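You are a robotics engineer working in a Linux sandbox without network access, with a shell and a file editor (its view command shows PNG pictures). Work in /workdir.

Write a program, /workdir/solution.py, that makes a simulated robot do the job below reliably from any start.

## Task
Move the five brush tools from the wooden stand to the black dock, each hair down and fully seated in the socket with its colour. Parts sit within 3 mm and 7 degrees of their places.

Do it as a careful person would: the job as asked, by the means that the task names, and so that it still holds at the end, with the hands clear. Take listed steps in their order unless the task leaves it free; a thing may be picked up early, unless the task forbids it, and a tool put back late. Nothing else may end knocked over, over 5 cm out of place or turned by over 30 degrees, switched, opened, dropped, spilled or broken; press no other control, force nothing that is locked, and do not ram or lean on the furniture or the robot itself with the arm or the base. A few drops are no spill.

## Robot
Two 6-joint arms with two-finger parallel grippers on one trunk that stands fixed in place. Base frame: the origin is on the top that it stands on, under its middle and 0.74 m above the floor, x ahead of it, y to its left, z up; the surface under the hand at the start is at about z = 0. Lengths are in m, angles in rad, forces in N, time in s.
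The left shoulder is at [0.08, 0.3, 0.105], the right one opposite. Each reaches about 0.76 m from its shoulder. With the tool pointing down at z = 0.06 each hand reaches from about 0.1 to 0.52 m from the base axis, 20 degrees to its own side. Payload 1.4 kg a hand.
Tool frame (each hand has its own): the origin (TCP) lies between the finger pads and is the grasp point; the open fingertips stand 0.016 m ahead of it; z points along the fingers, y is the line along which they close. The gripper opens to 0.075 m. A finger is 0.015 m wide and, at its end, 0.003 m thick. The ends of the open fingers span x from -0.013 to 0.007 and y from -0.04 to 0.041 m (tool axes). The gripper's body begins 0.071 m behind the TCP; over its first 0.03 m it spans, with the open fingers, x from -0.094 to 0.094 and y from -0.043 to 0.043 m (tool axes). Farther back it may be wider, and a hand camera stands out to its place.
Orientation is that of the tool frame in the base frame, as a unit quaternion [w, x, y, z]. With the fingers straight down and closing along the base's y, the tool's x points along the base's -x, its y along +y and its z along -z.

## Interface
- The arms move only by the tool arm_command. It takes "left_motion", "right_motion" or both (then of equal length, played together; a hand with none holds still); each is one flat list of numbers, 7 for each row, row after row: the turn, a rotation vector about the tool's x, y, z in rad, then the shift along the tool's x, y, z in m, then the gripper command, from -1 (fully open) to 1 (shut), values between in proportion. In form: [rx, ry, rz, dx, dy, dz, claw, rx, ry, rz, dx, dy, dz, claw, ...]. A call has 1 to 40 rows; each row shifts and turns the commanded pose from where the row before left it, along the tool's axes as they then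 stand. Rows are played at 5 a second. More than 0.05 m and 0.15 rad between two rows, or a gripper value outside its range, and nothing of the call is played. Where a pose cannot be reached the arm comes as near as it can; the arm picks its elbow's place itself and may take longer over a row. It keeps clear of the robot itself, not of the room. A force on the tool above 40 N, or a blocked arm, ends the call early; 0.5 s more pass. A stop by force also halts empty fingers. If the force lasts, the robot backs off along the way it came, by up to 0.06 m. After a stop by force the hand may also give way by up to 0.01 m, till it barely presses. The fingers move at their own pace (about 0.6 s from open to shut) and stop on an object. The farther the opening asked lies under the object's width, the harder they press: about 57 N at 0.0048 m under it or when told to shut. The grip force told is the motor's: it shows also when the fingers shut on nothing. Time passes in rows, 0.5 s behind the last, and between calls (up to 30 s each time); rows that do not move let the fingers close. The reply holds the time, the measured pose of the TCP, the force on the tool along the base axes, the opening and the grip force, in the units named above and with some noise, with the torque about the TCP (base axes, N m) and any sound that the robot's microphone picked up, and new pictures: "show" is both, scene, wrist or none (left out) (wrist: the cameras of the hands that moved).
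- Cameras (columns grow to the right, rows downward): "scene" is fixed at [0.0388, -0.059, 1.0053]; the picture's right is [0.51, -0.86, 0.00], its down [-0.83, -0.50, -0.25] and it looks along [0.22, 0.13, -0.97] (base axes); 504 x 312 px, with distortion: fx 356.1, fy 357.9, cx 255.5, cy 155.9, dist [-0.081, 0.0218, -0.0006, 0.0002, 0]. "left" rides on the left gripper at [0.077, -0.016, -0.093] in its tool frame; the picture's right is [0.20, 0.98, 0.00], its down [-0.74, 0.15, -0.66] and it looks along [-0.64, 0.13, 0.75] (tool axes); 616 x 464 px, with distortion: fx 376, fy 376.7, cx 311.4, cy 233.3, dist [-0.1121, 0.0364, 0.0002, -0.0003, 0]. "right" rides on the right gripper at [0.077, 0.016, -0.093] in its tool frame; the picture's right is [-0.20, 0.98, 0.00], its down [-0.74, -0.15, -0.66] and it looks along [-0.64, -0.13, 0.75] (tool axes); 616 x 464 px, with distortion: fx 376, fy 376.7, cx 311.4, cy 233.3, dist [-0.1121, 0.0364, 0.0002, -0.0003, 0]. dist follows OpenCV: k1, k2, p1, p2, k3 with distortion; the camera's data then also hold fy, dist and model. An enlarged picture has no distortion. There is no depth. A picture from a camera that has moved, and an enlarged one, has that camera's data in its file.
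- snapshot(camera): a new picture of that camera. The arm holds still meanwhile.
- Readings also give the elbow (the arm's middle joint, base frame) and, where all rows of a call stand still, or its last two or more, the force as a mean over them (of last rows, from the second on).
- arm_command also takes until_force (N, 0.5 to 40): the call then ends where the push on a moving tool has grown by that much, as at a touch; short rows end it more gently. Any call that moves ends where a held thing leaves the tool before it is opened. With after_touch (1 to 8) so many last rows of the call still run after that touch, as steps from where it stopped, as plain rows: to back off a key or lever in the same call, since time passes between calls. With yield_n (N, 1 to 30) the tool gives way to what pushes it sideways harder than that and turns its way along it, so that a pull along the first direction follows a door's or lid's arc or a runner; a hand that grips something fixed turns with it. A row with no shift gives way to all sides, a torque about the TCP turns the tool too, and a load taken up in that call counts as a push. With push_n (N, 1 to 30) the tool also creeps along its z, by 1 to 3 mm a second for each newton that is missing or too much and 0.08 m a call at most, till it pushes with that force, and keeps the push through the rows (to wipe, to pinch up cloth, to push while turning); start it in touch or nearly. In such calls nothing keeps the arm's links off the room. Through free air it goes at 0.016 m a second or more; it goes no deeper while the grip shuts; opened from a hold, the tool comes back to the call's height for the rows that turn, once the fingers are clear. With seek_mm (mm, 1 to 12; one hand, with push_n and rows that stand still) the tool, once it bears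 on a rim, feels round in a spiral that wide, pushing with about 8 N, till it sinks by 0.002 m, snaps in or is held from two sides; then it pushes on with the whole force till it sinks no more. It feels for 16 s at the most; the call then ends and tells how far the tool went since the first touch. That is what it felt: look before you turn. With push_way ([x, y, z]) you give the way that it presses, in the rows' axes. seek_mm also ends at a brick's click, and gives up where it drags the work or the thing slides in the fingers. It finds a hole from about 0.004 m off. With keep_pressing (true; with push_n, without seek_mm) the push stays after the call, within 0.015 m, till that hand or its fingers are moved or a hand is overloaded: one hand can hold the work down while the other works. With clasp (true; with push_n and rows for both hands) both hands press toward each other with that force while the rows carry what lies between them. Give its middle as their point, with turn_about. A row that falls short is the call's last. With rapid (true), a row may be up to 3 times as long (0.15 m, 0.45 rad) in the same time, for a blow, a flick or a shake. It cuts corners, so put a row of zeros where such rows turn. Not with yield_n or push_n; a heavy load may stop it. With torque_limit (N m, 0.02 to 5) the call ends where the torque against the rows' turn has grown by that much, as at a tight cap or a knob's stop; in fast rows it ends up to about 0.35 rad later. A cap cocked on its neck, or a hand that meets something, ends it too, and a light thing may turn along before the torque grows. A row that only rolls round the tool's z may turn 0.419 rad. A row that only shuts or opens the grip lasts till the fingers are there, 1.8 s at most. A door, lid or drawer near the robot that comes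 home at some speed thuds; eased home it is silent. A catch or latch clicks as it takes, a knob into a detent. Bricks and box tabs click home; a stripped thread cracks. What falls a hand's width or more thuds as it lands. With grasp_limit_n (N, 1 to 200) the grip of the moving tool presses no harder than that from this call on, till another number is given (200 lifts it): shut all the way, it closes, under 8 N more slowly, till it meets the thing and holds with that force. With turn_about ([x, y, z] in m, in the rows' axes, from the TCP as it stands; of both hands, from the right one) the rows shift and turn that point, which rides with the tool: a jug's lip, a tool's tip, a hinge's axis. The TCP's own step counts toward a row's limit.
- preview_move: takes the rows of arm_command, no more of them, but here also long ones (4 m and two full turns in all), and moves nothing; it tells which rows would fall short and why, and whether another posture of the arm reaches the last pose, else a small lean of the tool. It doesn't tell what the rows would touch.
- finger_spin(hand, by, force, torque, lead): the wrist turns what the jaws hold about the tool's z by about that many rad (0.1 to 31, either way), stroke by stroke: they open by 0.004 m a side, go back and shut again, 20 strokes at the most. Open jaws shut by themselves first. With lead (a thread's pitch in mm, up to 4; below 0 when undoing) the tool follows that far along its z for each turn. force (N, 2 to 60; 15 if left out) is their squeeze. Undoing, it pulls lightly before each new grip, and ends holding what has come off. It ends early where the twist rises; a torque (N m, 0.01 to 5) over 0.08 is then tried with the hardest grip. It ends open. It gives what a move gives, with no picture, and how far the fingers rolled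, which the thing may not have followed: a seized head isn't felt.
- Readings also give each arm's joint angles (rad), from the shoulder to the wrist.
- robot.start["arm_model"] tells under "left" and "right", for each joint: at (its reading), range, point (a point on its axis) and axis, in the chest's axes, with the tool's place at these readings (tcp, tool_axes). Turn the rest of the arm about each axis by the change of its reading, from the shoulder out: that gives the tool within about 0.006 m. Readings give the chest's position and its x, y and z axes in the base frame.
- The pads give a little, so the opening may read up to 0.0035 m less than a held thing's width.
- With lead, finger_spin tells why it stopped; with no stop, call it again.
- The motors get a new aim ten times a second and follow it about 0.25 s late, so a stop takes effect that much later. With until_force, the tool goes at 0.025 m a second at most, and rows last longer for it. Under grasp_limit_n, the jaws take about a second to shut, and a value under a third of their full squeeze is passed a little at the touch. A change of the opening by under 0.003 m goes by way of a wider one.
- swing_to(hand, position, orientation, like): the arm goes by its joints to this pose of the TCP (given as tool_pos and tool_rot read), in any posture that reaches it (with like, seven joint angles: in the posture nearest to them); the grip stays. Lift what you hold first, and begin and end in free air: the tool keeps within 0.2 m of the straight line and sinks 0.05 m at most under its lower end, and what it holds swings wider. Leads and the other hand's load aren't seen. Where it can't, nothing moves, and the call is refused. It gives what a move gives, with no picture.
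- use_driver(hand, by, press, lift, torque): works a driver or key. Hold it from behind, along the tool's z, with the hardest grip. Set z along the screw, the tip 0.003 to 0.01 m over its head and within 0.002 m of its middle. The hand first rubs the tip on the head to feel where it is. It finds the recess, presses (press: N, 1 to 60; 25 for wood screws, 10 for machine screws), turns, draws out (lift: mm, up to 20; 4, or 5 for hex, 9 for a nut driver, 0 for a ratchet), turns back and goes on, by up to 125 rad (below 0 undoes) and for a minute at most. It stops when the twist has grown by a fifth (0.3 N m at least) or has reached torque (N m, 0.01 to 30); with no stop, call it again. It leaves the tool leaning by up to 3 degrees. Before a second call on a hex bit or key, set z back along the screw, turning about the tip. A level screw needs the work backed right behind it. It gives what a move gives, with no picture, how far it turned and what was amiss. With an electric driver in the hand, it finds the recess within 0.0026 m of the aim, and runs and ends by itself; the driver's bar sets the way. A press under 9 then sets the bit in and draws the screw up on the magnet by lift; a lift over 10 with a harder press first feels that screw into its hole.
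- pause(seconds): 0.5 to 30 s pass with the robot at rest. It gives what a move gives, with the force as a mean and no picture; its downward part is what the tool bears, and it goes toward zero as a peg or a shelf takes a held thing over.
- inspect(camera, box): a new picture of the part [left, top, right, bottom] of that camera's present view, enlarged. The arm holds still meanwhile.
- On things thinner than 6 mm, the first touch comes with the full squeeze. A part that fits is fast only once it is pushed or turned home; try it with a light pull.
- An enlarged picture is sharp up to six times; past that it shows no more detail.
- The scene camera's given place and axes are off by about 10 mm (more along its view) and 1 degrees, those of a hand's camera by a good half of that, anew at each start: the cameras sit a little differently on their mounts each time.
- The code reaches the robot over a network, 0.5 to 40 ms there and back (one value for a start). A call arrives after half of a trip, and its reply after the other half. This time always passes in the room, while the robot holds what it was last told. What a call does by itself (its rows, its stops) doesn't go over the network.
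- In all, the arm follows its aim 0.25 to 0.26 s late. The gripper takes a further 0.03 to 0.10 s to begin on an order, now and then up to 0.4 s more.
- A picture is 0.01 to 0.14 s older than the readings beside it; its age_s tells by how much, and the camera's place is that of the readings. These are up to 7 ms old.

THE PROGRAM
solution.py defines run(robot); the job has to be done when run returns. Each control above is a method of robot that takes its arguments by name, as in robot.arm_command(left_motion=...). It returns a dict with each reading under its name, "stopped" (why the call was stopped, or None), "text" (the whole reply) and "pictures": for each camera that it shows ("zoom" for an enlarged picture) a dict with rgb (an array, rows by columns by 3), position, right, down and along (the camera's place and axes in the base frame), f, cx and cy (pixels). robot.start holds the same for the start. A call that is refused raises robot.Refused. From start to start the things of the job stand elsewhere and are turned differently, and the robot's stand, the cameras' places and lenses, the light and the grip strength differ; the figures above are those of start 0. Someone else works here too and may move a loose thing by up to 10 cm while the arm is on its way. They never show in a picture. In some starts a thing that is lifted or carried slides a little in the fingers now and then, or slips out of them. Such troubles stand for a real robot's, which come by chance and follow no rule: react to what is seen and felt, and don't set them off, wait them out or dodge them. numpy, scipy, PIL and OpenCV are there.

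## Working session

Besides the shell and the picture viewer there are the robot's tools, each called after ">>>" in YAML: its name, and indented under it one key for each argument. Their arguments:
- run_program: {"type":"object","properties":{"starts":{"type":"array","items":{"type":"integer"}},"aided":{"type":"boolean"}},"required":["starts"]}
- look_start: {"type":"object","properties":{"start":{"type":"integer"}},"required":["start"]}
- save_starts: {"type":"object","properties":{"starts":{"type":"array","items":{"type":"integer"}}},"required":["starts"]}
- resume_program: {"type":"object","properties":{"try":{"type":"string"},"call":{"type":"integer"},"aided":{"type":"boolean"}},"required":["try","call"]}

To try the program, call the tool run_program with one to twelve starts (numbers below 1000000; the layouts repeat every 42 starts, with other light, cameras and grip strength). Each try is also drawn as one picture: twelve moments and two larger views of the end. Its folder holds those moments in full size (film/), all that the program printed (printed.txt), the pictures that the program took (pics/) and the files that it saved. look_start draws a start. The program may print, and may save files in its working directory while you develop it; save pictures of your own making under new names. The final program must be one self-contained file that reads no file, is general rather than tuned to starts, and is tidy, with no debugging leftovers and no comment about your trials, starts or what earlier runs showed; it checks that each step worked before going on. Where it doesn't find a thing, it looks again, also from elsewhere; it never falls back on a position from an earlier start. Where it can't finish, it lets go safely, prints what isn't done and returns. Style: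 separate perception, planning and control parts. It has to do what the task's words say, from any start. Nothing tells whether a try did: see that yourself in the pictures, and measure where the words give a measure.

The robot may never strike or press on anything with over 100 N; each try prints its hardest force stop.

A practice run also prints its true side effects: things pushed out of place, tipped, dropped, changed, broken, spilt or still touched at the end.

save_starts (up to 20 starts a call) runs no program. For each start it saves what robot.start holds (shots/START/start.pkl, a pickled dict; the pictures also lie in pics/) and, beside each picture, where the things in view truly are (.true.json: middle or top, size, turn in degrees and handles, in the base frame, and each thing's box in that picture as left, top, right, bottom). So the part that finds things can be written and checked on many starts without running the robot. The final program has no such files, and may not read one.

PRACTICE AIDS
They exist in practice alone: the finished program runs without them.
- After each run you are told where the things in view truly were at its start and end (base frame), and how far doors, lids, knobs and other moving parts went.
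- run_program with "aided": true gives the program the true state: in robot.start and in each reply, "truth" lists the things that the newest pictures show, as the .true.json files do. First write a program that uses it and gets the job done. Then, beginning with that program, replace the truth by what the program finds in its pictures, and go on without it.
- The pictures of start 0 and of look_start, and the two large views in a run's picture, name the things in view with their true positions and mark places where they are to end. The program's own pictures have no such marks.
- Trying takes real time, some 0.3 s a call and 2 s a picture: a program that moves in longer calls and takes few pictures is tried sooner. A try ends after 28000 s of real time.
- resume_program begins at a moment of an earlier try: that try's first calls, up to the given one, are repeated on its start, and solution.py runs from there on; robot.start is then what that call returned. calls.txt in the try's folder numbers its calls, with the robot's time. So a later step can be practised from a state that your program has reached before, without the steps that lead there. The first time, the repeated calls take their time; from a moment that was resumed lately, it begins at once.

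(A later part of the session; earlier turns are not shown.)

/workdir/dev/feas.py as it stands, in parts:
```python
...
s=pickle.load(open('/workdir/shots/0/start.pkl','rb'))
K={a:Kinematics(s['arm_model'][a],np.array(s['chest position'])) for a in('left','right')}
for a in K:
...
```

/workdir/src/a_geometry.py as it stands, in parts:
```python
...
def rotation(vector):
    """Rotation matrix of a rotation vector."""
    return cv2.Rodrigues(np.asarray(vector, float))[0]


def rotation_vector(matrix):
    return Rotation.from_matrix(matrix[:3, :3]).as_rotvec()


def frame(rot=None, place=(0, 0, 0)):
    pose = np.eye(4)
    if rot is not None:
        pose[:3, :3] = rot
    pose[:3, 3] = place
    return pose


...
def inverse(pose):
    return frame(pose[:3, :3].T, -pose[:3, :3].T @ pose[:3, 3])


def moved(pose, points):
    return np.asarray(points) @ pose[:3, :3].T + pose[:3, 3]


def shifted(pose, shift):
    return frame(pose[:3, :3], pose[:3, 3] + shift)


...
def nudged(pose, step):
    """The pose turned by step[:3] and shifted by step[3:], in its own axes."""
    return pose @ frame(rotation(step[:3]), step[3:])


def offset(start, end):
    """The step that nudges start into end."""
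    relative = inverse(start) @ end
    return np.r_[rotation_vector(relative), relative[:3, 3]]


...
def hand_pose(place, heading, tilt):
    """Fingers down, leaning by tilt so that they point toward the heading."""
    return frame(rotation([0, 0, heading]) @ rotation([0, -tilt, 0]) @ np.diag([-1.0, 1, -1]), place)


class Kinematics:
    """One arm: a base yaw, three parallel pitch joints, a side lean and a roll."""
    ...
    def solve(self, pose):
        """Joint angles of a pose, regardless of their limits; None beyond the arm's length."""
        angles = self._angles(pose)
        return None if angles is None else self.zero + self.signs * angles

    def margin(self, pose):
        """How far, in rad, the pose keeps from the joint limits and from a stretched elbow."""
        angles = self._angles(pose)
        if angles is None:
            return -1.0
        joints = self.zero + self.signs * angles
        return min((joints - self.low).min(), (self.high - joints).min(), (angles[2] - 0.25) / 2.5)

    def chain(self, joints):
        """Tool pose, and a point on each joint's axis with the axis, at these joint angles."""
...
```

View /workdir/tmp/g.png

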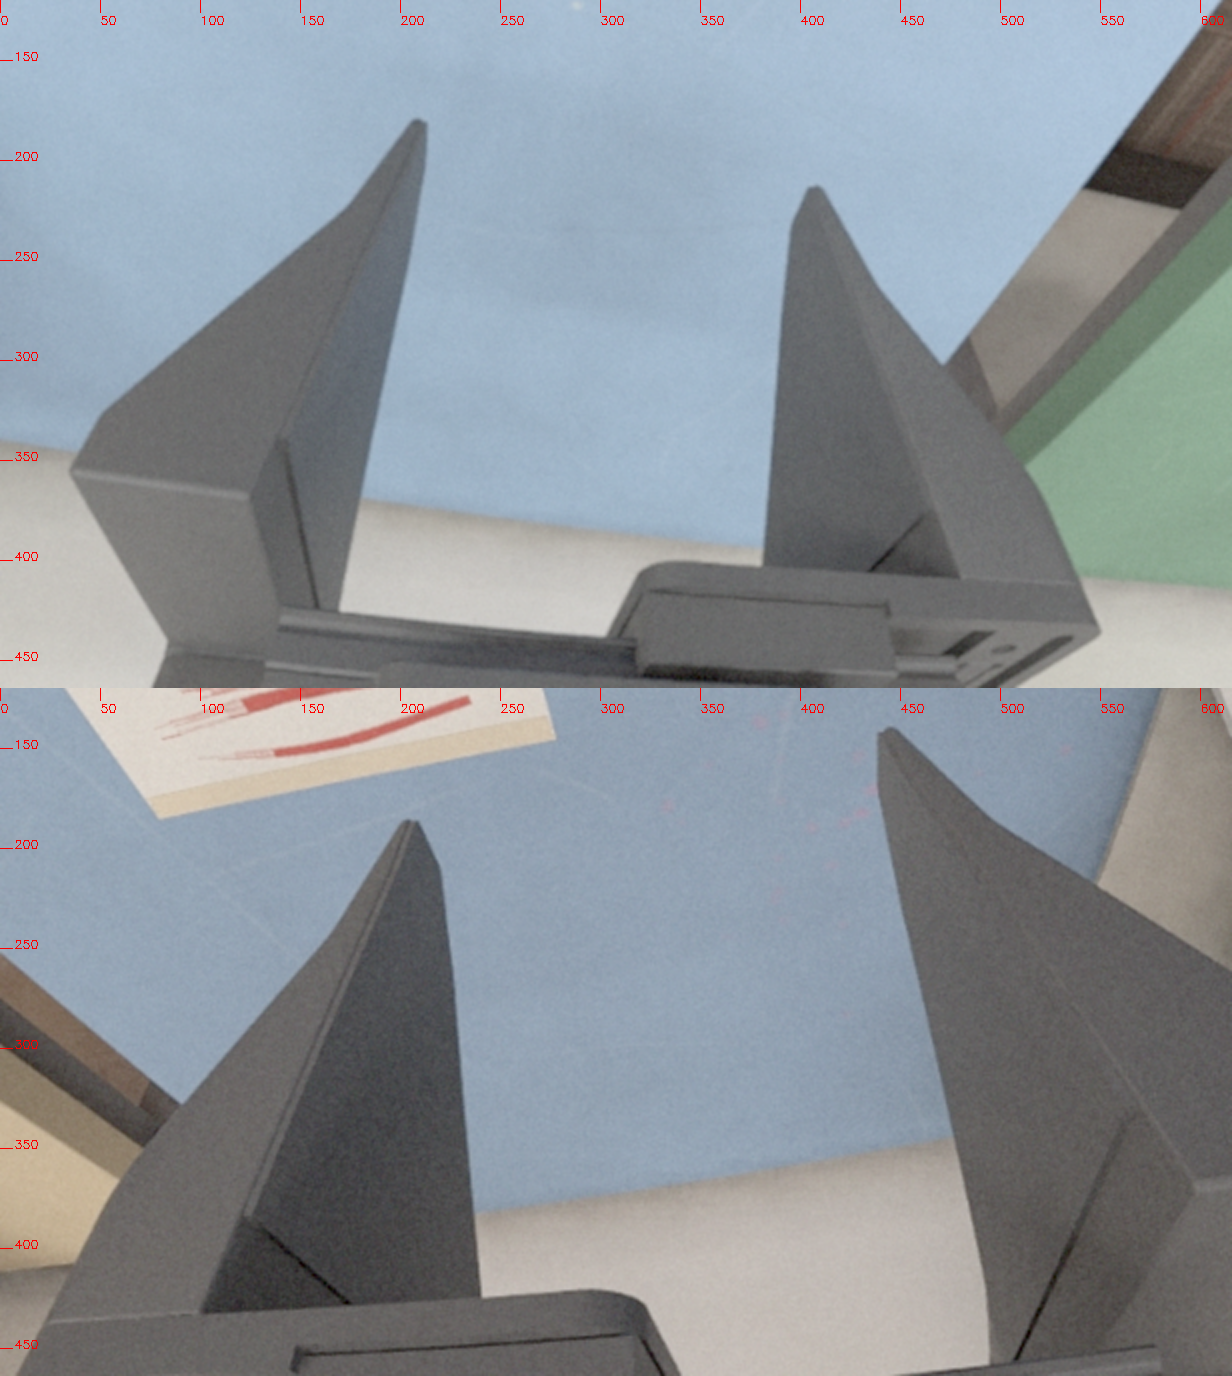

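```bash
cd /workdir; cat > src/b_shapes.py <<'E'
# ---------------------------------------------------------------- shapes of the things

COLOURS = ("red", "yellow", "green", "blue", "white")
SURFACES = COLOURS + ("wood", "dark")

# A brush's frame lies under the middle of its block, x along the long side. The frames of the
# stand and the dock lie in the middle of their top faces, x along the long side.
BLOCK = (0.036, 0.028, 0.032)
TENON = (0.024, 0.016, 0.012)
ROUNDING = 0.002
KNOB_TOP = 0.041
BRUSH_DROP = 0.063
SHAFT_RADIUS = 0.003

STAND = (0.23, 0.12, 0.082)
STAND_BOARD = 0.012
HOLES = ((-0.075, 0.032), (0.0, 0.032), (0.075, 0.032), (-0.0375, -0.032), (0.0375, -0.032))
HOLE_RADIUS = 0.015

DOCK = (0.306, 0.055, 0.082)
DOCK_PLATE = 0.013
DOCK_LEG = 0.010
DOCK_FOOT = (0.34, 0.068, 0.004)
SOCKET_PITCH = 0.056
SOCKET = (0.025, 0.017)
LABEL = (0.038, 0.0125)

LEAFLET = (0.42, 0.193, 0.265)

# Outline of the finger on the +y side in tool axes, y counted from its inner face: up the inner
# edge, over the tip and down the outer edge.
FINGER_OUTLINE = np.array([
    (-0.050, 0.0, -0.060), (-0.008, 0.0, 0.012), (0.003, 0.0, 0.016),
    (0.003, 0.003, 0.016), (0.007, 0.008, -0.008), (0.012, 0.026, -0.048)])


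class Box:
    """A box of one surface, with edges rounded by some radius."""

    def __init__(self, surface, size, middle, rounding=0.0, pose=None):
        self.surface, self.half, self.rounding = surface, np.array(size) / 2, rounding
        self.pose = frame(place=middle) if pose is None else pose @ frame(place=middle)

    def placed(self, pose):
        return Box(self.surface, 2 * self.half, (0, 0, 0), self.rounding, pose @ self.pose)

    def entry(self, eye, points):
        """Where the rays from eye to points enter the box, as a share of their length; else inf."""
        into = inverse(self.pose)
        start = moved(into, eye)
        rays = moved(into, points) - start
        rays[np.abs(rays) < 1e-9] = 1e-9
        half = self.half - 0.4 * self.rounding
        one, other = (-half - start) / rays, (half - start) / rays
        near, far = np.minimum(one, other).max(axis=1), np.maximum(one, other).min(axis=1)
        return np.where((near < far) & (far > 0), near, np.inf)

    def distance(self, points):
        beyond = np.abs(moved(inverse(self.pose), points)) - self.half
        return np.linalg.norm(np.maximum(beyond, 0), axis=-1) + np.minimum(beyond.max(axis=-1), 0)

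    def outline(self, eye):
        """Its silhouette from eye, as (start, end, outward, surface) lines."""
        start = moved(inverse(self.pose), eye)
        core = self.half - self.rounding
        for axis, one, other in itertools.product(range(3), (-1, 1), (-1, 1)):
            first, second = (axis + 1) % 3, (axis + 2) % 3
            if (one * start[first] > self.half[first]) == (other * start[second] > self.half[second]):
                continue
            corner, along = np.zeros(3), np.eye(3)[axis]
            corner[[first, second]] = one * core[first], other * core[second]
            outward = np.cross(along, corner - start)
            outward *= np.sign(outward @ corner) / np.linalg.norm(outward)
            corner += self.rounding * outward
            yield (moved(self.pose, corner - core[axis] * along), moved(self.pose, corner + core[axis] * along),
                   self.pose[:3, :3] @ outward, self.surface)


class Shape:
    """What a camera sees of a thing: boxes, lines drawn on their faces, and spots of known surface."""

    def __init__(self, boxes=(), lines=(), spots=()):
        self.boxes, self.lines, self.spots = list(boxes), list(lines), list(spots)

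    def placed(self, pose):
        rot = pose[:3, :3]
        return Shape([box.placed(pose) for box in self.boxes],
                     [(moved(pose, start), moved(pose, end), rot @ outward, surface, rot @ normal)
                      for start, end, outward, surface, normal in self.lines],
                     [(moved(pose, point), surface) for point, surface in self.spots])

    def __add__(self, other):
        return Shape(self.boxes + other.boxes, self.lines + other.lines, self.spots + other.spots)

    def edges(self, eye):
        """Lines to be expected from eye, each with whether it is a silhouette."""
        for box in self.boxes:
            for line in box.outline(eye):
                yield (*line, True)
        for start, end, outward, surface, normal in self.lines:
            sight = eye - start
            if sight @ normal > 0.08 * np.linalg.norm(sight):
                yield start, end, outward, surface, False


def brush_shape(colour):
    boxes = [Box(colour, BLOCK, (0, 0, BLOCK[2] / 2), ROUNDING),
             Box(colour, np.add(TENON, (0, 0, 0.004)), (0, 0, 0.002 - TENON[2] / 2), 0.001)]
    spots = [(np.array([x, y, z]), colour) for x in (-0.013, 0.013) for y in (-0.009, 0.009) for z in (0.007, 0.026)]
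    return Shape(boxes, spots=spots)


def block_shape(colour):
    """A brush as far as it shows when it sits in a hole or socket."""
    shape = brush_shape(colour)
    return Shape(shape.boxes[:1], spots=shape.spots)


def stand_shape():
    length, width, height = STAND
    boxes = [Box("wood", (length, width, STAND_BOARD), (0, 0, z)) for z in (-STAND_BOARD / 2, STAND_BOARD / 2 - height)]
    boxes += [Box("wood", (STAND_BOARD, width, height), (side * (length - STAND_BOARD) / 2, 0, -height / 2))
              for side in (-1, 1)]
    spots = [(np.array([x, y, 0]), "wood") for x in np.linspace(-0.108, 0.108, 7) for y in (-0.054, 0, 0.054)]
    return Shape(boxes, spots=spots)


def socket_place(index):
    return np.array([(index - 2) * SOCKET_PITCH, 0, 0])


def dock_shape(colours):
    length, width, height = DOCK
    boxes = [Box("dark", (length, width, DOCK_PLATE), (0, 0, -DOCK_PLATE / 2)),
             Box("dark", DOCK_FOOT, (0, 0, DOCK_FOOT[2] / 2 - height))]
    boxes += [Box("dark", (DOCK_LEG, width, height), (side * (length - DOCK_LEG) / 2, 0, -height / 2))
              for side in (-1, 1)]
    along, across, up = np.eye(3)
    lines, spots = [], []
    for (index, colour), side in itertools.product(enumerate(colours), (-1, 1)):
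        out, half = side * across, along * LABEL[0] / 2
        rim = socket_place(index) + out * width / 2
        inner, lower = rim - out * LABEL[1], rim - up * DOCK_PLATE
        lines += [(inner - half, inner + half, -out, colour, up), (lower - half, lower + half, -up, colour, out)]
        for end in (-1, 1):
            lines += [(inner + end * half, rim + end * half, end * along, colour, up),
                      (lower + end * half, rim + end * half, end * along, colour, out)]
            spots += [((rim + inner + end * half) / 2, colour),
                      ((rim + inner + end * along * SOCKET_PITCH) / 2, "dark")]
        lines.append((rim - half, rim + half, out, colour, -out))
        spots.append((socket_place(index) + side * along * SOCKET_PITCH / 3, "dark"))
    return Shape(boxes, lines, spots)


def finger_outline(side, opening):
    return (FINGER_OUTLINE + (0, opening / 2, 0)) * (1, side, 1)


def fingers_shape(opening, eye):
    """The outlines of both fingers, in tool axes, as the hand's camera at eye sees them."""
    lines = []
    for side in (-1, 1):
        outline = finger_outline(side, opening)
        for start, end in zip(outline, outline[1:]):
            outward = np.cross(end - start, start - eye)
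            outward *= np.sign(outward @ (start - outline.mean(axis=0))) / np.linalg.norm(outward)
            lines.append((start, end, outward, "dark", (eye - start) / np.linalg.norm(eye - start)))
    return Shape(lines=lines)
E
cat > src/c_vision.py <<'E'
# ---------------------------------------------------------------- perception: pictures and fitting

def ramp(value, zero, one):
    return np.clip((value - zero) / (one - zero), 0, 1)


def surface_maps(rgb):
    """For each kind of surface, how much each pixel looks like it, from 0 to 1."""
    hue, sat, val = cv2.split(cv2.cvtColor(rgb, cv2.COLOR_RGB2HSV))

    def within(middle, width, fade):
        return ramp(np.abs((hue - middle + 180) % 360 - 180), width + fade, width)

    level = np.clip(np.percentile(val, 80) / 0.7, 0.7, 1.25)
    lit, bluish = ramp(val, 0.09, 0.15), within(210, 30, 20)
    white = ramp(sat + 0.2 * bluish, 0.38, 0.28) * ramp(val / level, 0.38, 0.5)
    return np.dstack([
        within(0, 11, 6) * ramp(sat, 0.42, 0.55) * lit,
        within(51, 11, 4) * ramp(sat + ramp(hue, 42, 50) * 0.2, 0.55, 0.68) * lit,
        within(120, 35, 20) * ramp(sat, 0.22, 0.34) * lit,
        within(228, 12, 6) * ramp(sat + ramp(hue, 215, 224) * 0.1, 0.42, 0.54) * lit,
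        white,
        within(30, 9, 5) * ramp(sat, 0.26, 0.36) * ramp(sat, 0.85, 0.72) * ramp(val, 0.12, 0.2),
        ramp(val / level, 0.45, 0.33) * ramp(sat * val, 0.12, 0.07),
    ]).astype(np.float32)


def sampled(image, pixels):
    """Values of the image at a two-dimensional array of pixels; zero outside it."""
    return cv2.remap(image, pixels.astype(np.float32), None, cv2.INTER_LINEAR)


class Picture:
    """A picture with its lens, the pose of its camera and what its pixels look like."""

    def __init__(self, data, pose=None):
        self.rgb = cv2.GaussianBlur(np.float32(data["rgb"]) / 255, (0, 0), 0.8)
        self.size = np.array(self.rgb.shape[1::-1])
        self.focal = np.array([data["f"], data.get("fy", data["f"])])
        self.centre = np.array([data["cx"], data["cy"]])
        self.dist = data.get("dist", np.zeros(5))
        if pose is None:
            axes = np.array([data["right"], data["down"], data["along"]]).T
            pose = frame(Rotation.from_matrix(axes).as_matrix(), data["position"])
        self.pose = pose
        self.maps = surface_maps(self.rgb)
        self.hidden = np.zeros(self.rgb.shape[:2], np.uint8)

    @property
    def eye(self):
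        return self.pose[:3, 3]

    def project(self, points):
        seen = moved(inverse(self.pose), points)
        flat = np.clip(seen[..., :2] / np.maximum(seen[..., 2:], 1e-3), -3, 3)
        square = (flat ** 2).sum(axis=-1, keepdims=True)
        pixels = self.centre + self.focal * flat * (1 + self.dist[0] * square + self.dist[1] * square ** 2)
        return np.where(seen[..., 2:] > 0.01, pixels, -1e4)

    def shows(self, pixels, border=4):
        """Which pixels lie in the picture and are not behind the hand's own fingers."""
        inside = ((pixels > border) & (pixels < self.size - 1 - border)).all(axis=-1)
        column, row = np.moveaxis(np.clip(pixels, 0, self.size - 1).astype(int), -1, 0)
        return inside & (self.hidden[row, column] == 0)

    def hide(self, points):
        hull = cv2.convexHull(np.int32(self.project(points)))
        cv2.fillConvexPoly(self.hidden, hull, 1)
        cv2.polylines(self.hidden, [hull], True, 1, 7)

    def likeness(self, surface, blur=0.0):
        plane = np.ascontiguousarray(self.maps[..., SURFACES.index(surface)])
        return cv2.GaussianBlur(plane, (0, 0), blur) if blur else plane


class Fit:
    """A thing's pose as a picture shows it, with the share of its edges that agree."""

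    def __init__(self, pose, share=0.0, count=0, information=None):
        self.pose, self.share, self.count, self.information = pose, share, count, information


def expected_edges(picture, shape, others):
    """Points along the edges of a placed shape that the picture should show."""
    rows = []
    for start, end, outward, surface, silhouette in shape.edges(picture.eye):
        length = np.linalg.norm(np.diff(picture.project([start, end]), axis=0))
        count = int(min(length, 400) / 5)
        for share in (np.arange(count) + 1) / (count + 1):
            rows.append((*(start + share * (end - start)), *(end - start), *outward,
                         SURFACES.index(surface), silhouette))
    rows = np.array(rows).reshape(-1, 11)
    rows = rows[picture.shows(picture.project(rows[:, :3]))]
    points, along, outward, surfaces, silhouette = rows[:, :3], rows[:, 3:6], rows[:, 6:9], rows[:, 9], rows[:, 10] > 0
    keep = np.ones(len(rows), bool)
    for box in shape.boxes + list(others):
        entry = box.entry(picture.eye, points + 0.001 * outward)
        alike = silhouette & (surfaces == SURFACES.index(box.surface))
        keep &= (entry > 0.975) & ~(alike & np.isfinite(entry))
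    points, along, outward = points[keep], along[keep], outward[keep]
    pixels = picture.project(points)
    tangents = picture.project(points + 0.01 * along) - pixels
    normals = tangents[:, ::-1] * (1, -1) / (np.linalg.norm(tangents, axis=1, keepdims=True) + 1e-12)
    normals *= np.sign(((picture.project(points + 0.001 * outward) - pixels) * normals).sum(axis=1))[:, None]
    return points, pixels, normals, surfaces[keep].astype(int)


def find_edges(picture, pixels, normals, surfaces, reach):
    """How far along each normal the surface really ends, and whether an end was found at all."""
    steps = np.arange(-reach - 4, reach + 4.01, 0.5)
    track = pixels[:, None] + steps[:, None] * normals[:, None]
    colour, like = sampled(picture.rgb, track), np.zeros(track.shape[:2], np.float32)
    for surface in set(surfaces):
        like[surfaces == surface] = sampled(picture.likeness(SURFACES[surface]), track[surfaces == surface])
    like = cv2.blur(like, (4, 1))
    change = np.zeros_like(like)
    change[:, 1:-1] = np.linalg.norm(colour[:, 2:] - colour[:, :-2], axis=2)
    peak = (change[:, 8:-8] >= change[:, 7:-9]) & (change[:, 8:-8] >= change[:, 9:-7])
    inside, outside = like[:, 3:-13], like[:, 14:-2]
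    score = peak * inside * (1 - 0.85 * outside) * ramp(change[:, 8:-8], 0.008, 0.06)
    score *= picture.shows(track[:, 8:-8]) * np.exp(-0.7 * (steps[8:-8] / reach) ** 2)
    best, index = score.argmax(axis=1) + 8, np.arange(len(score))[:, None]
    window = best[:, None] + np.arange(-3, 4)
    weights = change[index, window] ** 3 + 1e-12
    return (weights * steps[window]).sum(axis=1) / weights.sum(axis=1), score.max(axis=1) > 0.12


def fit_pose(picture, shape, guess, spread, reaches=(12, 8, 5, 3, 3), pivot=None, others=(), start=None):
    """Moves a shape from the guess until its edges lie on those of the picture.

    spread tells how far the guess may be off: turns about the pivot's axes, then shifts along them.
    """
    pivot = guess if pivot is None else pivot
    local, spread = inverse(pivot) @ guess, np.array(spread, float)
    step = np.zeros(6) if start is None else offset(pivot, start @ inverse(local))
    for reach in reaches:
        now = nudged(pivot, step)
        points, pixels, normals, surfaces = expected_edges(picture, shape.placed(now @ local), others)
        if len(points) < 12:
            return Fit(guess)
        distances, found = find_edges(picture, pixels, normals, surfaces, reach)
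        slopes = np.array([((picture.project(moved(nudged(pivot, step + 1e-5 * unit) @ inverse(now), points))
                             - pixels) * normals).sum(axis=1) / 1e-5 for unit in np.eye(6)]).T
        change = np.zeros(6)
        for width in np.geomspace(reach, max(0.7, reach / 5), 5):
            weights = found / (1 + ((distances - slopes @ change) / width) ** 2) ** 2 / (4 * width) ** 2
            information = slopes.T @ (weights[:, None] * slopes)
            change = np.linalg.solve(information + np.diag(spread ** -2),
                                     slopes.T @ (weights * distances) - step / spread ** 2)
        step += change
    agree = found & (np.abs(distances - slopes @ change) < 1.5)
    return Fit(nudged(pivot, step) @ local, agree.mean(), int(agree.sum()), information)


def best_match(picture, shape, poses, blur, others=()):
    """Among many poses (an array), that at which the shape's spots look most as they should."""
    points = np.array([point for point, _ in shape.spots])
    surfaces = np.array([surface for _, surface in shape.spots])
    middle = poses[len(poses) // 2]
    clear = np.ones(len(points), bool)
    for box in others:
        clear &= box.entry(picture.eye, moved(middle, points)) > 0.975
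    scores = np.zeros(len(poses))
    for surface in set(surfaces[clear]):
        plane = picture.likeness(surface, blur)
        plane[picture.hidden > 0] = 0.3
        own = points[clear & (surfaces == surface)]
        for first in range(0, len(poses), 20000):
            batch = poses[first:first + 20000]
            pixels = picture.project(np.einsum("nij,mj->nmi", batch[:, :3, :3], own) + batch[:, None, :3, 3])
            values = cv2.remap(plane, pixels.astype(np.float32), None, cv2.INTER_LINEAR, borderValue=0.3)
            scores[first:first + 20000] += values.sum(axis=1)
    return poses[scores.argmax()], scores.max() / max(1, clear.sum())


def pose_grid(pose, xs, ys, zs, yaws):
    """Poses shifted along the base axes and turned about the vertical."""
    turned = np.array([frame(rotation([0, 0, yaw]) @ pose[:3, :3], pose[:3, 3]) for yaw in yaws])
    shifts = np.stack(np.meshgrid(xs, ys, zs, indexing="ij"), axis=-1).reshape(-1, 3)
    poses = np.repeat(turned, len(shifts), axis=0)
    poses[:, :3, 3] += np.tile(shifts, (len(yaws), 1))
    return poses
E
cat > dev/P.py <<'E'
import glob,pickle,json,sys,time
for _f in sorted(glob.glob('/workdir/src/*.py')): exec(compile(open(_f).read(),_f,'exec'))
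np.set_printoptions(suppress=True,linewidth=200,precision=2)
def draw(picture,shapes,others=(),scale=2,reach=3,im=None):
    if im is None: im=cv2.resize((picture.rgb[:,:,::-1]**0.8*255).astype(np.uint8),None,fx=scale,fy=scale,interpolation=cv2.INTER_CUBIC)
    for sh in shapes:
        pts,px,n,s=expected_edges(picture,sh,others)
        if not len(pts): continue
        d,f=find_edges(picture,px,n,s,reach)
        for p,dd,ff in zip(px,d,f):
            c=(0,255,0) if ff and abs(dd)<1.5 else (0,165,255) if ff else (255,0,255)
            cv2.circle(im,tuple(np.int32(((p+0.5)*scale-0.5)*16)),20,c,-1,cv2.LINE_AA,4)
    return im
def tool_of(r,a):
    q=r[a+'_tool_rot'];return frame(Rotation.from_quat([*q[1:],q[0]]).as_matrix(),r[a+'_tool_pos'])
def fmt(s): return str(np.round(np.r_[np.degrees(s[:3]),np.array(s[3:])*1e3],1))
def sheet(path,ims,cols):
    ims=list(ims)
    while len(ims)%cols: ims.append(np.zeros_like(ims[0]))
    cv2.imwrite(path,np.vstack([np.hstack(ims[r:r+cols]) for r in range(0,len(ims),cols)]))
E
cat > dev/fingers1.py <<'E'
from P import *
import P
NOM={}
S=[pickle.load(open(f'/workdir/shots/{i}/start.pkl','rb')) for i in range(50)]
pics=[]
for a in('left','right'):
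    ms=[inverse(tool_of(s,a))@Picture(s['pictures'][a]).pose for s in S[:20]]
    NOM[a]=frame(Rotation.from_matrix([m[:3,:3] for m in ms]).mean().as_matrix(),np.mean([m[:3,3] for m in ms],0));print(a,NOM[a][:3,3]*1e3,rotation_vector(NOM[a])*1e3)
    pics+=[(a,Picture(s['pictures'][a],NOM[a]),s[a+'_opening']) for s in S]
# hand-picked corners: left of start 1, right of start 4
obs=[(1,-1,[(170,424),(212,205),(213,182),(207,179),(174,224),(50,327)]),(1,1,[(382,402),(396,231),(404,213),(410,213),(440,265),(520,368)]),
     (54,-1,[(241,424),(220,210),(209,187),(202,186),(165,246),(60,367)]),(54,1,[(494,425),(439,173),(439,143),(446,140),(498,188),None])]
def res(x):
    O=x[:18].reshape(6,3);r=[]
    for i,side,uv in obs:
        a,p,o=pics[i];p.pose=nudged(NOM[a],x[18:24] if i==1 else x[24:30])
        q=p.project((O+[0,o/2,0])*[1,side,1])
        r+=[(q[k]-uv[k])*(0.1 if k in(0,5) else 1) for k in range(6) if uv[k]]
    return np.r_[np.ravel(r),x[18:]/([.01]*3+[.004,.004,.008])*1 if 0 else x[18:]/(([.01]*3+[.004,.004,.008])*2),O[:3,1]/2e-4,(O[2:4,2]-0.016)/3e-4,(O-FINGER_OUTLINE).ravel()/0.03]
s=least_squares(res,np.r_[FINGER_OUTLINE.ravel(),np.zeros(12)]);print(s.x[:18].reshape(6,3)*1e3,fmt(s.x[18:24]),fmt(s.x[24:]),s.fun[:46])
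pickle.dump((s.x[:18].reshape(6,3),NOM),open('/workdir/tmp/f0.pkl','wb'))
E
cd dev; python3 fingers1.py
```

```text
left [ 77.53 -16.27 -92.94] [-599.08 -487.96 1304.33]
right [ 77.54  16.08 -93.48] [-513.87 -632.82 1689.33]
[[-46.88   0.01 -44.4 ]
 [ -3.88  -0.01  15.94]
 [  6.46  -0.    16.01]
 [  7.2    2.2   16.  ]
 [  7.22   7.25 -11.66]
 [ -2.04  31.07 -44.19]] [  0.1   0.3   0.3   0.5  -2.8 -13.2] [-0.1  0.   0.6 -4.2  4.4 11.8] [ 0.76 -1.86  0.22 -1.09  0.23 -0.27  0.34  0.14 -0.75  0.96  0.28 -0.98  0.02  2.08 -0.53  1.54  0.32  0.09  0.16 -0.46  0.   -0.89  0.18  0.03 -0.19  1.45  0.27  0.88  0.13 -0.34  0.14  0.1  -0.53
 -0.7   0.09  0.92 -0.44 -1.17  0.24 -1.23  0.21  0.5   0.37  0.13 -0.64  0.59]
```

```bash
cd /workdir; python3 - <<'E'
import re
p='src/b_shapes.py';s=open(p).read()
s=s.replace('SURFACES = COLOURS + ("wood", "dark")','SURFACES = COLOURS + ("wood", "dark", "not dark")')
s=s.replace('''    (-0.050, 0.0, -0.060), (-0.008, 0.0, 0.012), (0.003, 0.0, 0.016),
    (0.003, 0.003, 0.016), (0.007, 0.008, -0.008), (0.012, 0.026, -0.048)])''','''    (-0.0400, 0.0, -0.0347), (-0.0039, 0.0, 0.0160), (0.0065, 0.0, 0.0160),
    (0.0072, 0.0022, 0.0160), (0.0072, 0.0073, -0.0117), (-0.0010, 0.0285, -0.0405)])''')
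s=s.replace('''    lines = []
    for side in (-1, 1):
        outline''','''    lines, spots = [], []
    for side in (-1, 1):
        outline''')
s=s.replace('''(eye - start) / np.linalg.norm(eye - start)))
    return Shape(lines=lines)''','''(eye - start) / np.linalg.norm(eye - start)))
            for share in (0.25, 0.75):
                point = start + share * (end - start)
                spots += [(point - 0.0015 * outward, "dark"), (point + 0.0015 * outward, "not dark")]
    return Shape(lines=lines, spots=spots)''')
open(p,'w').write(s)
p='src/c_vision.py';s=open(p).read()
s=s.replace('''    return np.dstack([
''','''    dark = ramp(val / level, 0.45, 0.33) * ramp(sat * val, 0.12, 0.07)
    return np.dstack([
''').replace('''        ramp(val / level, 0.45, 0.33) * ramp(sat * val, 0.12, 0.07),
''','''        dark,
        1 - dark,
''')
open(p,'w').write(s)
E
cat > dev/fingers2.py <<'E'
from P import *
import P
_,NOM=pickle.load(open('/workdir/tmp/f0.pkl','rb'))
S=[pickle.load(open(f'/workdir/shots/{i}/start.pkl','rb')) for i in range(50)]
pics=[[a,Picture(s['pictures'][a],NOM[a]),s[a+'_opening'],None] for a in NOM for s in S]
def calib(a,p,o,init):
    p.pose=NOM[a];sh=fingers_shape(o,p.eye)
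    if init is None:
        g=np.arange(-.012,.0121,.0015);sft=np.stack(np.meshgrid(g,g,np.arange(-.021,.0211,.003)),-1).reshape(-1,3)@NOM[a][:3,:3].T
        init,sc=best_match(p,sh,np.array([frame(place=d) for d in sft]),2.0)
    return fit_pose(p,sh,np.eye(4),[.01]*3+[.005,.005,.009],(8,5,3,3),pivot=NOM[a],start=init)
for it in range(4):
    data=[];sh=[]
    for e in pics:
        a,p,o,init=e;f=calib(a,p,o,init);e[3]=f.pose;sh.append(f.share)
        p.pose=inverse(f.pose)@NOM[a]
        if f.share<0.6: continue
        for side in(-1,1):
            O=finger_outline(side,o);shp=fingers_shape(o,p.eye)
            for k in range(5):
                ln=shp.lines[k+(5 if side>0 else 0)]
                t=np.linspace(.12,.88,8 if k in(0,3,4) else 3 if k==1 else 1) if k!=2 else np.array([.5])
                pts=O[k]+t[:,None]*(O[k+1]-O[k]);px=p.project(pts);tg=np.diff(p.project(O[k:k+2]),axis=0)[0];n=np.array([tg[1],-tg[0]])/np.linalg.norm(tg)
                n*=np.sign((p.project(pts[0]+.001*ln[2])-px[0])@n);n=np.tile(n,(len(t),1))
                d,fo=find_edges(p,px,n,np.full(len(t),6),3);fo&=p.shows(px)
                if fo.any(): data.append((len(sh)-1,side,k,t[fo],(px+d[:,None]*n)[fo],n[fo]))
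    off=np.array([offset(NOM[e[0]],e[1].pose) for e in pics])
    print(it,'share',np.percentile(sh,[0,5,25,50,100]),'mean L',fmt(off[:50].mean(0)),'R',fmt(off[50:].mean(0)),'sd',fmt(off.std(0)))
    # Gauss-Newton on outline + all cameras
    x0=np.r_[P.FINGER_OUTLINE.ravel(),off.ravel()];sig=np.array([.01]*3+[.004,.004,.007])
    def res1(O,c,i,ds):
        a,p,o,_=pics[i];p.pose=nudged(NOM[a],c);r=[]
        for _,side,k,t,uv,n in ds:
            Q=(O+[0,o/2,0])*[1,side,1];r.append(((p.project(Q[k]+t[:,None]*(Q[k+1]-Q[k]))-uv)*n).sum(1))
        return np.concatenate(r)
    N=len(x0);H=np.zeros((N,N));g=np.zeros(N);rs=[]
    for i in range(100):
        ds=[d for d in data if d[0]==i];idx=np.r_[:18,18+6*i:24+6*i]
        H[idx[18:],idx[18:]]+=sig**-2;g[idx[18:]]-=off[i]/sig**2
        if not ds: continue
        f=lambda v:res1(v[:18].reshape(6,3),v[18:],i,ds);r=f(x0[idx]);J=np.array([(f(x0[idx]+1e-6*u)-r)/1e-6 for u in np.eye(24)]).T
        w=1/(1+r**2)**2;H[np.ix_(idx,idx)]+=J.T@(w[:,None]*J);g[idx]-=J.T@(w*r);rs+=list(r)
    pr=np.full((6,3),.002);pr[:3,1]=5e-5;pr[2:4,2]=1e-4;pr[0,2]=pr[5,2]=1e-4
    H[np.arange(18),np.arange(18)]+=pr.ravel()**-2
    x=x0+np.linalg.solve(H,g);P.FINGER_OUTLINE=x[:18].reshape(6,3);print(np.median(np.abs(rs)),np.round(P.FINGER_OUTLINE,4).tolist())
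    for i,e in enumerate(pics): e[3]=NOM[e[0]]@inverse(nudged(NOM[e[0]],x[18+6*i:24+6*i]))
ims=[]
for i in np.argsort(sh)[[0,1,2,50]]:
    a,p,o,e=pics[i];p.pose=inverse(e)@NOM[a];ims.append(draw(p,[fingers_shape(o,p.eye)],scale=1.2));print(i,sh[i],fmt(offset(NOM[a],p.pose)))
sheet('/workdir/tmp/g.png',ims,2)
E
cd dev; time python3 fingers2.py
```

```text
0 share [0.42 0.56 0.61 0.66 0.92] mean L [-0.   0.   0.   1.1 -0.4 -2.5] R [-0.  -0.  -0.  -0.2 -0.2 -1.2] sd [0.1 0.1 0.1 3.2 2.8 6.4]
0.5179809840756666 [[-0.043, 0.0001, -0.0347], [-0.0065, -0.0001, 0.0159], [0.0045, -0.0, 0.016], [0.0061, 0.0021, 0.016], [0.0062, 0.0072, -0.0122], [0.0033, 0.0225, -0.0405]]
1 share [0.   0.24 0.75 0.83 0.97] mean L [-0.1  0.1 -0.   0.7 -0.2 -0.5] R [-0.  -0.   0.  -0.2  0.   0. ] sd [0.1 0.1 0.1 3.1 2.9 5.5]
0.3120838624364004 [[-0.044, 0.0001, -0.0347], [-0.0073, -0.0002, 0.0153], [0.0036, -0.0, 0.016], [0.0059, 0.0021, 0.016], [0.0062, 0.0069, -0.0126], [0.0062, 0.0187, -0.0405]]
2 share [0.   0.25 0.86 0.91 1.  ] mean L [-0.   0.  -0.1  0.6  0.1 -0.2] R [ 0.   0.   0.1 -0.2  0.2  0.6] sd [0.1 0.1 0.2 3.2 3.  5.6]
0.1763394363506107 [[-0.0443, 0.0002, -0.0347], [-0.0076, -0.0002, 0.0147], [0.0033, -0.0, 0.016], [0.0059, 0.002, 0.016], [0.0065, 0.0068, -0.0129], [0.0072, 0.0175, -0.0405]]
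3 share [0.   0.33 0.88 0.94 1.  ] mean L [ 0.   0.  -0.1  0.7  0.1 -0.1] R [ 0.1  0.   0.2 -0.3  0.2  0.7] sd [0.1 0.1 0.3 3.2 2.9 5.6]
0.16293487292219178 [[-0.0444, 0.0003, -0.0346], [-0.0077, -0.0003, 0.014], [0.003, -0.0, 0.0159], [0.0061, 0.002, 0.016], [0.0067, 0.0066, -0.0132], [0.0076, 0.0171, -0.0405]]
35 0.0 [ 0.  0. -0.  0.  0.  0.]
68 0.06164383561643835 [ 0. -0.  0. -0. -0. -0.]
97 0.08783783783783784 [ 0. -0.  0. -0. -0. -0.]
51 0.9395973154362416 [-0.6 -0.1  0.3 -2.4  3.   2.1]
real	0m18.392s
user	0m17.403s
sys	0m1.125s
```

View /workdir/tmp/g.png

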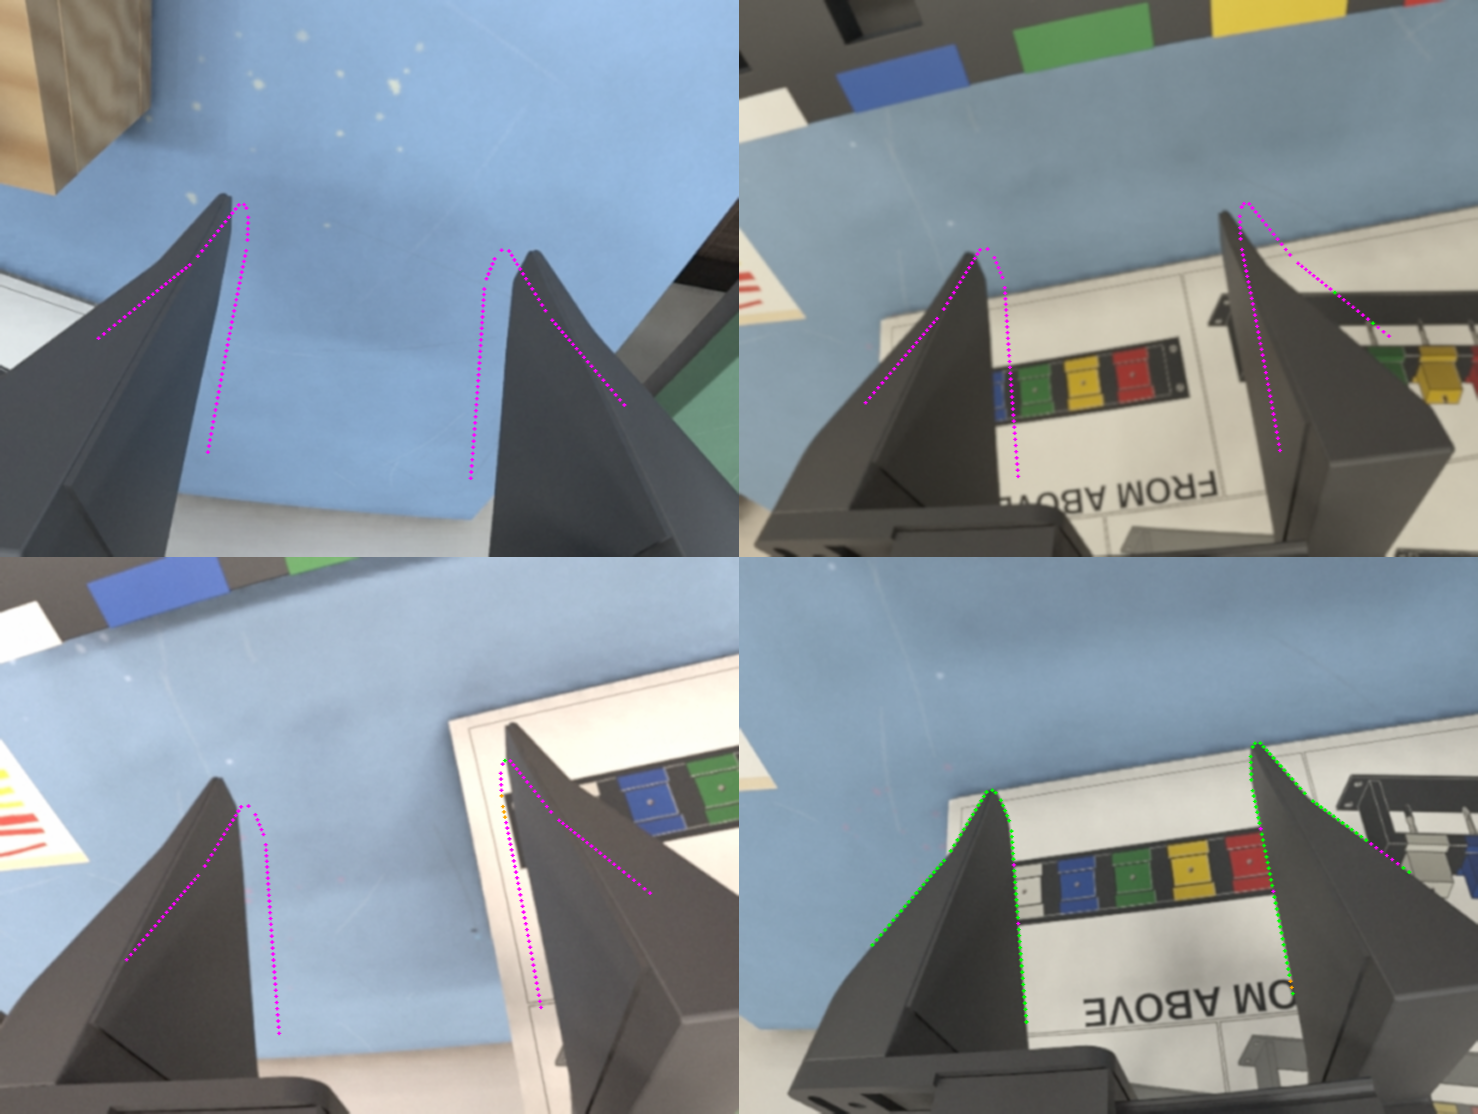

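```bash
cd /workdir; python3 - <<'E'
p='src/b_shapes.py';s=open(p).read()
s=s.replace('''    (-0.0400, 0.0, -0.0347), (-0.0039, 0.0, 0.0160), (0.0065, 0.0, 0.0160),
    (0.0072, 0.0022, 0.0160), (0.0072, 0.0073, -0.0117), (-0.0010, 0.0285, -0.0405)])''','''    (-0.0444, 0.0003, -0.0346), (-0.0077, -0.0003, 0.0140), (0.0030, 0.0, 0.0159),
    (0.0061, 0.0020, 0.0160), (0.0067, 0.0066, -0.0132), (0.0076, 0.0171, -0.0405)])''')
open(p,'w').write(s)
E
cd dev; python3 fingers2.py; cd ..
cat > src/e_arm.py <<'E'
# ---------------------------------------------------------------- control: one arm

FULL_OPENING = 0.075
# Where a hand's camera is meant to sit on its gripper; the right one is the left one's mirror image.
MOUNT = frame(Rotation.from_matrix(np.array([[0.202, 0.979, 0.0], [-0.739, 0.152, -0.657],
                                             [-0.643, 0.133, 0.754]]).T).as_matrix(), (0.0775, -0.0161, -0.0932))


def claw_for(opening):
    return float(np.clip(1 - 2 * opening / FULL_OPENING, -1, 1))


def straight(start, end, step=0.02, turn=0.08):
    """Poses along the straight way from start to end, without start."""
    distance, angle = gap(start, end)
    count = max(1, math.ceil(distance / step), math.ceil(angle / turn))
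    change = offset(start, end)
    return [nudged(start, change * (index + 1) / count) for index in range(count)]


class Arm:
    """Moves one arm. Poses here are those of its readings."""

    def __init__(self, robot, side):
        self.robot, self.side, self.reply = robot, side, robot.start
        self.kinematics = Kinematics(robot.start["arm_model"][side], np.array(robot.start["chest position"]))
        self.command, self.claw = self.pose, -1.0
        self.mount = MOUNT if side == "left" else np.diag([1.0, -1, 1, 1]) @ MOUNT @ np.diag([-1.0, 1, 1, 1])

    def reading(self, name):
        return self.reply[f"{self.side}_{name}"]

    @property
    def pose(self):
        w, x, y, z = self.reading("tool_rot")
        return frame(Rotation.from_quat([x, y, z, w]).as_matrix(), self.reading("tool_pos"))

    @property
    def opening(self):
        return self.reading("opening")

    def play(self, poses, claw=None, **options):
        """Plays the poses as rows. Returns why the arm stopped early, or None."""
        self.claw = self.claw if claw is None else claw
        for first in range(0, len(poses), 40):
            rows = []
            for pose in poses[first:first + 40]:
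                rows += [*map(float, offset(self.command, pose)), self.claw]
                self.command = pose
            self.reply = self.robot.arm_command(**{f"{self.side}_motion": rows}, **options)
            if self.reply["stopped"]:
                self.command = self.pose
                return self.reply["stopped"]
        return None

    def by_joints(self, start, end):
        """Poses from start to end with all joints turning evenly, so that each one is in reach."""
        one, other = self.kinematics.solve(start), self.kinematics.solve(end)
        for count in itertools.count(max(1, math.ceil(gap(start, end)[0] / 0.04))):
            poses = [self.kinematics.chain(one + (other - one) * share)[0] for share in np.linspace(0, 1, count + 1)]
            if all(np.less(gap(*pair), (0.04, 0.13)).all() for pair in zip(poses, poses[1:])):
                return poses[1:-1] + [end]
E
cat > dev/lab.py <<'E'
from P import *
class Lab:
    def __init__(s,robot):
        s.robot=robot;s.A={a:Arm(robot,a) for a in('left','right')};s.log=[('start',None,robot.start)];s.scene=robot.start['pictures']['scene']
        s.truth={x['name'].split()[0]:x for x in robot.start.get('truth',[])}
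    def go(s,a,B,claw=None,tag='',line=False,step=0.02,**kw):
        A=s.A[a]
        if A.kinematics.margin(B)<0.03: print('unreachable',tag);return None
        ps=straight(A.command,B,step) if line else A.by_joints(A.command,B)
        if min(A.kinematics.margin(p) for p in ps)<0.0: print('unreachable way',tag);return None
        st=A.play(ps+[B],claw,**kw);r=A.reply;s.log.append((tag,a,r))
        print(tag,a,'t',r['t'],'err',fmt(np.r_[offset(B,A.pose)[:3],A.pose[:3,3]-B[:3,3]]),A.reading('wrist_force'),A.opening,st)
        return r
    def by(s,a,d,**kw): return s.go(a,shifted(s.A[a].command,d),line=True,**kw)
    def zoom(s,P,half,tag='zoom'):
        p=s.scene;d=np.array(P)-p['position'];z=d@p['along'];u=p['cx']+p['f']*(d@p['right'])/z;v=p['cy']+p['f']*(d@p['down'])/z
        w=p['f']*half/z;h=w*0.62
        r=s.robot.inspect(camera='scene',box=[int(max(0,u-w)),int(max(0,v-h)),int(min(504,u+w)),int(min(312,v+h))]);s.log.append((tag,'scene',r));return r
    def save(s): pickle.dump(s.log,open('log.pkl','wb'))
E
cat > solution.py <<'E'
import sys
sys.path.insert(0,'/workdir/dev')
from lab import *
def run(robot):
    L=Lab(robot);rng=np.random.default_rng(1)
    park={'left':hand_pose([0.2,0.42,0.24],0.6,0.45),'right':hand_pose([0.2,-0.42,0.24],-0.6,0.45)}
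    for a in park:
        p=L.A[a].pose[:3,3];L.go(a,hand_pose([p[0]-0.03,p[1],0.2],0,0.35));L.go(a,park[a],tag='park',show='wrist')
    S=np.array(L.truth['drying']['centre'])+[0,0,0.05];D=np.array([0.32,-0.19,0.08])
    L.zoom(S,0.2,'stand');L.zoom(D,0.22,'dock')
    for a,tag,P,n in(('left','stand',S,14),('left','dock',D+[0,0.08,0],6),('right','dock',D,14),('right','stand',S+[0,-0.05,0],6)):
        A=L.A[a];k=0
        for _ in range(20000):
            rad=math.atan2(*(P-A.kinematics.base)[1::-1]);h=rad+rng.uniform(-1,1);t=rng.uniform(0.15,0.7)
            p=P+[rng.uniform(-.14,.03),rng.uniform(-.2,.2),0];p[2]=rng.uniform(0.17,0.22);G=hand_pose(p,h,t)
            c=moved(inverse(G@A.mount),P)
            if A.kinematics.margin(G)<0.08 or abs(c[0]/c[2])>0.3 or not -0.42<c[1]/c[2]<-0.12 or not 0.1<c[2]<0.3 or p[0]>0.36: continue
            way=A.by_joints(A.command,G)
            if min(w[2,3] for w in way)<0.16: continue
            L.go(a,G,tag=tag,show='wrist');k+=1
            if k==n: break
        if n==6: L.go(a,park[a])
    L.save()
E
```

```text
0 share [0.79 0.84 0.91 0.95 1.  ] mean L [ 0.  -0.  -0.2  0.8  0.5 -0.5] R [ 0.1  0.1  0.2 -0.1  0.4  1.4] sd [0.2 0.1 0.3 3.2 3.1 6.8]
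0.177304579428122 [[-0.0441, 0.0004, -0.0346], [-0.0075, -0.0004, 0.0134], [0.003, -0.0, 0.0159], [0.0065, 0.0019, 0.016], [0.0072, 0.0066, -0.0134], [0.0081, 0.0169, -0.0405]]
1 share [0.77 0.85 0.92 0.96 1.  ] mean L [ 0.   0.  -0.2  0.9  0.3 -0.8] R [ 0.1  0.1  0.2 -0.2  0.2  1.1] sd [0.2 0.1 0.3 3.3 3.1 6.8]
0.17107998400383506 [[-0.0441, 0.0005, -0.0346], [-0.0076, -0.0005, 0.0127], [0.003, -0.0, 0.0159], [0.0067, 0.0018, 0.016], [0.0073, 0.0065, -0.0136], [0.0082, 0.0168, -0.0405]]
2 share [0.8  0.86 0.91 0.96 1.  ] mean L [ 0.   0.  -0.2  1.   0.2 -1. ] R [ 0.1  0.1  0.2 -0.2  0.2  0.9] sd [0.2 0.1 0.3 3.3 3.1 6.8]
0.171612017911981 [[-0.0443, 0.0006, -0.0345], [-0.0077, -0.0006, 0.0121], [0.0028, -0.0001, 0.0158], [0.0068, 0.0017, 0.016], [0.0074, 0.0065, -0.0137], [0.0083, 0.0168, -0.0405]]
3 share [0.8  0.86 0.93 0.96 1.  ] mean L [ 0.   0.  -0.2  1.   0.2 -1. ] R [ 0.   0.1  0.2 -0.2  0.2  0.8] sd [0.2 0.1 0.3 3.3 3.1 6.8]
0.170303450900652 [[-0.0445, 0.0007, -0.0345], [-0.0078, -0.0006, 0.0114], [0.0028, -0.0001, 0.0158], [0.0069, 0.0017, 0.016], [0.0074, 0.0065, -0.0137], [0.0082, 0.0169, -0.0405]]
88 0.8013698630136986 [ 0.1  0.3  0.7 -1.3 -2.2 -2.7]
59 0.8083832335329342 [ 0.7 -0.2  0.4 -6.9 -2.8 10.5]
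99 0.8413793103448276 [ 0.3 -0.4 -0.2 -5.6 -1.5 -3.5]
8 0.958904109589041 [-0.1  0.1 -0.1  6.4  1.5 -2.8]
```

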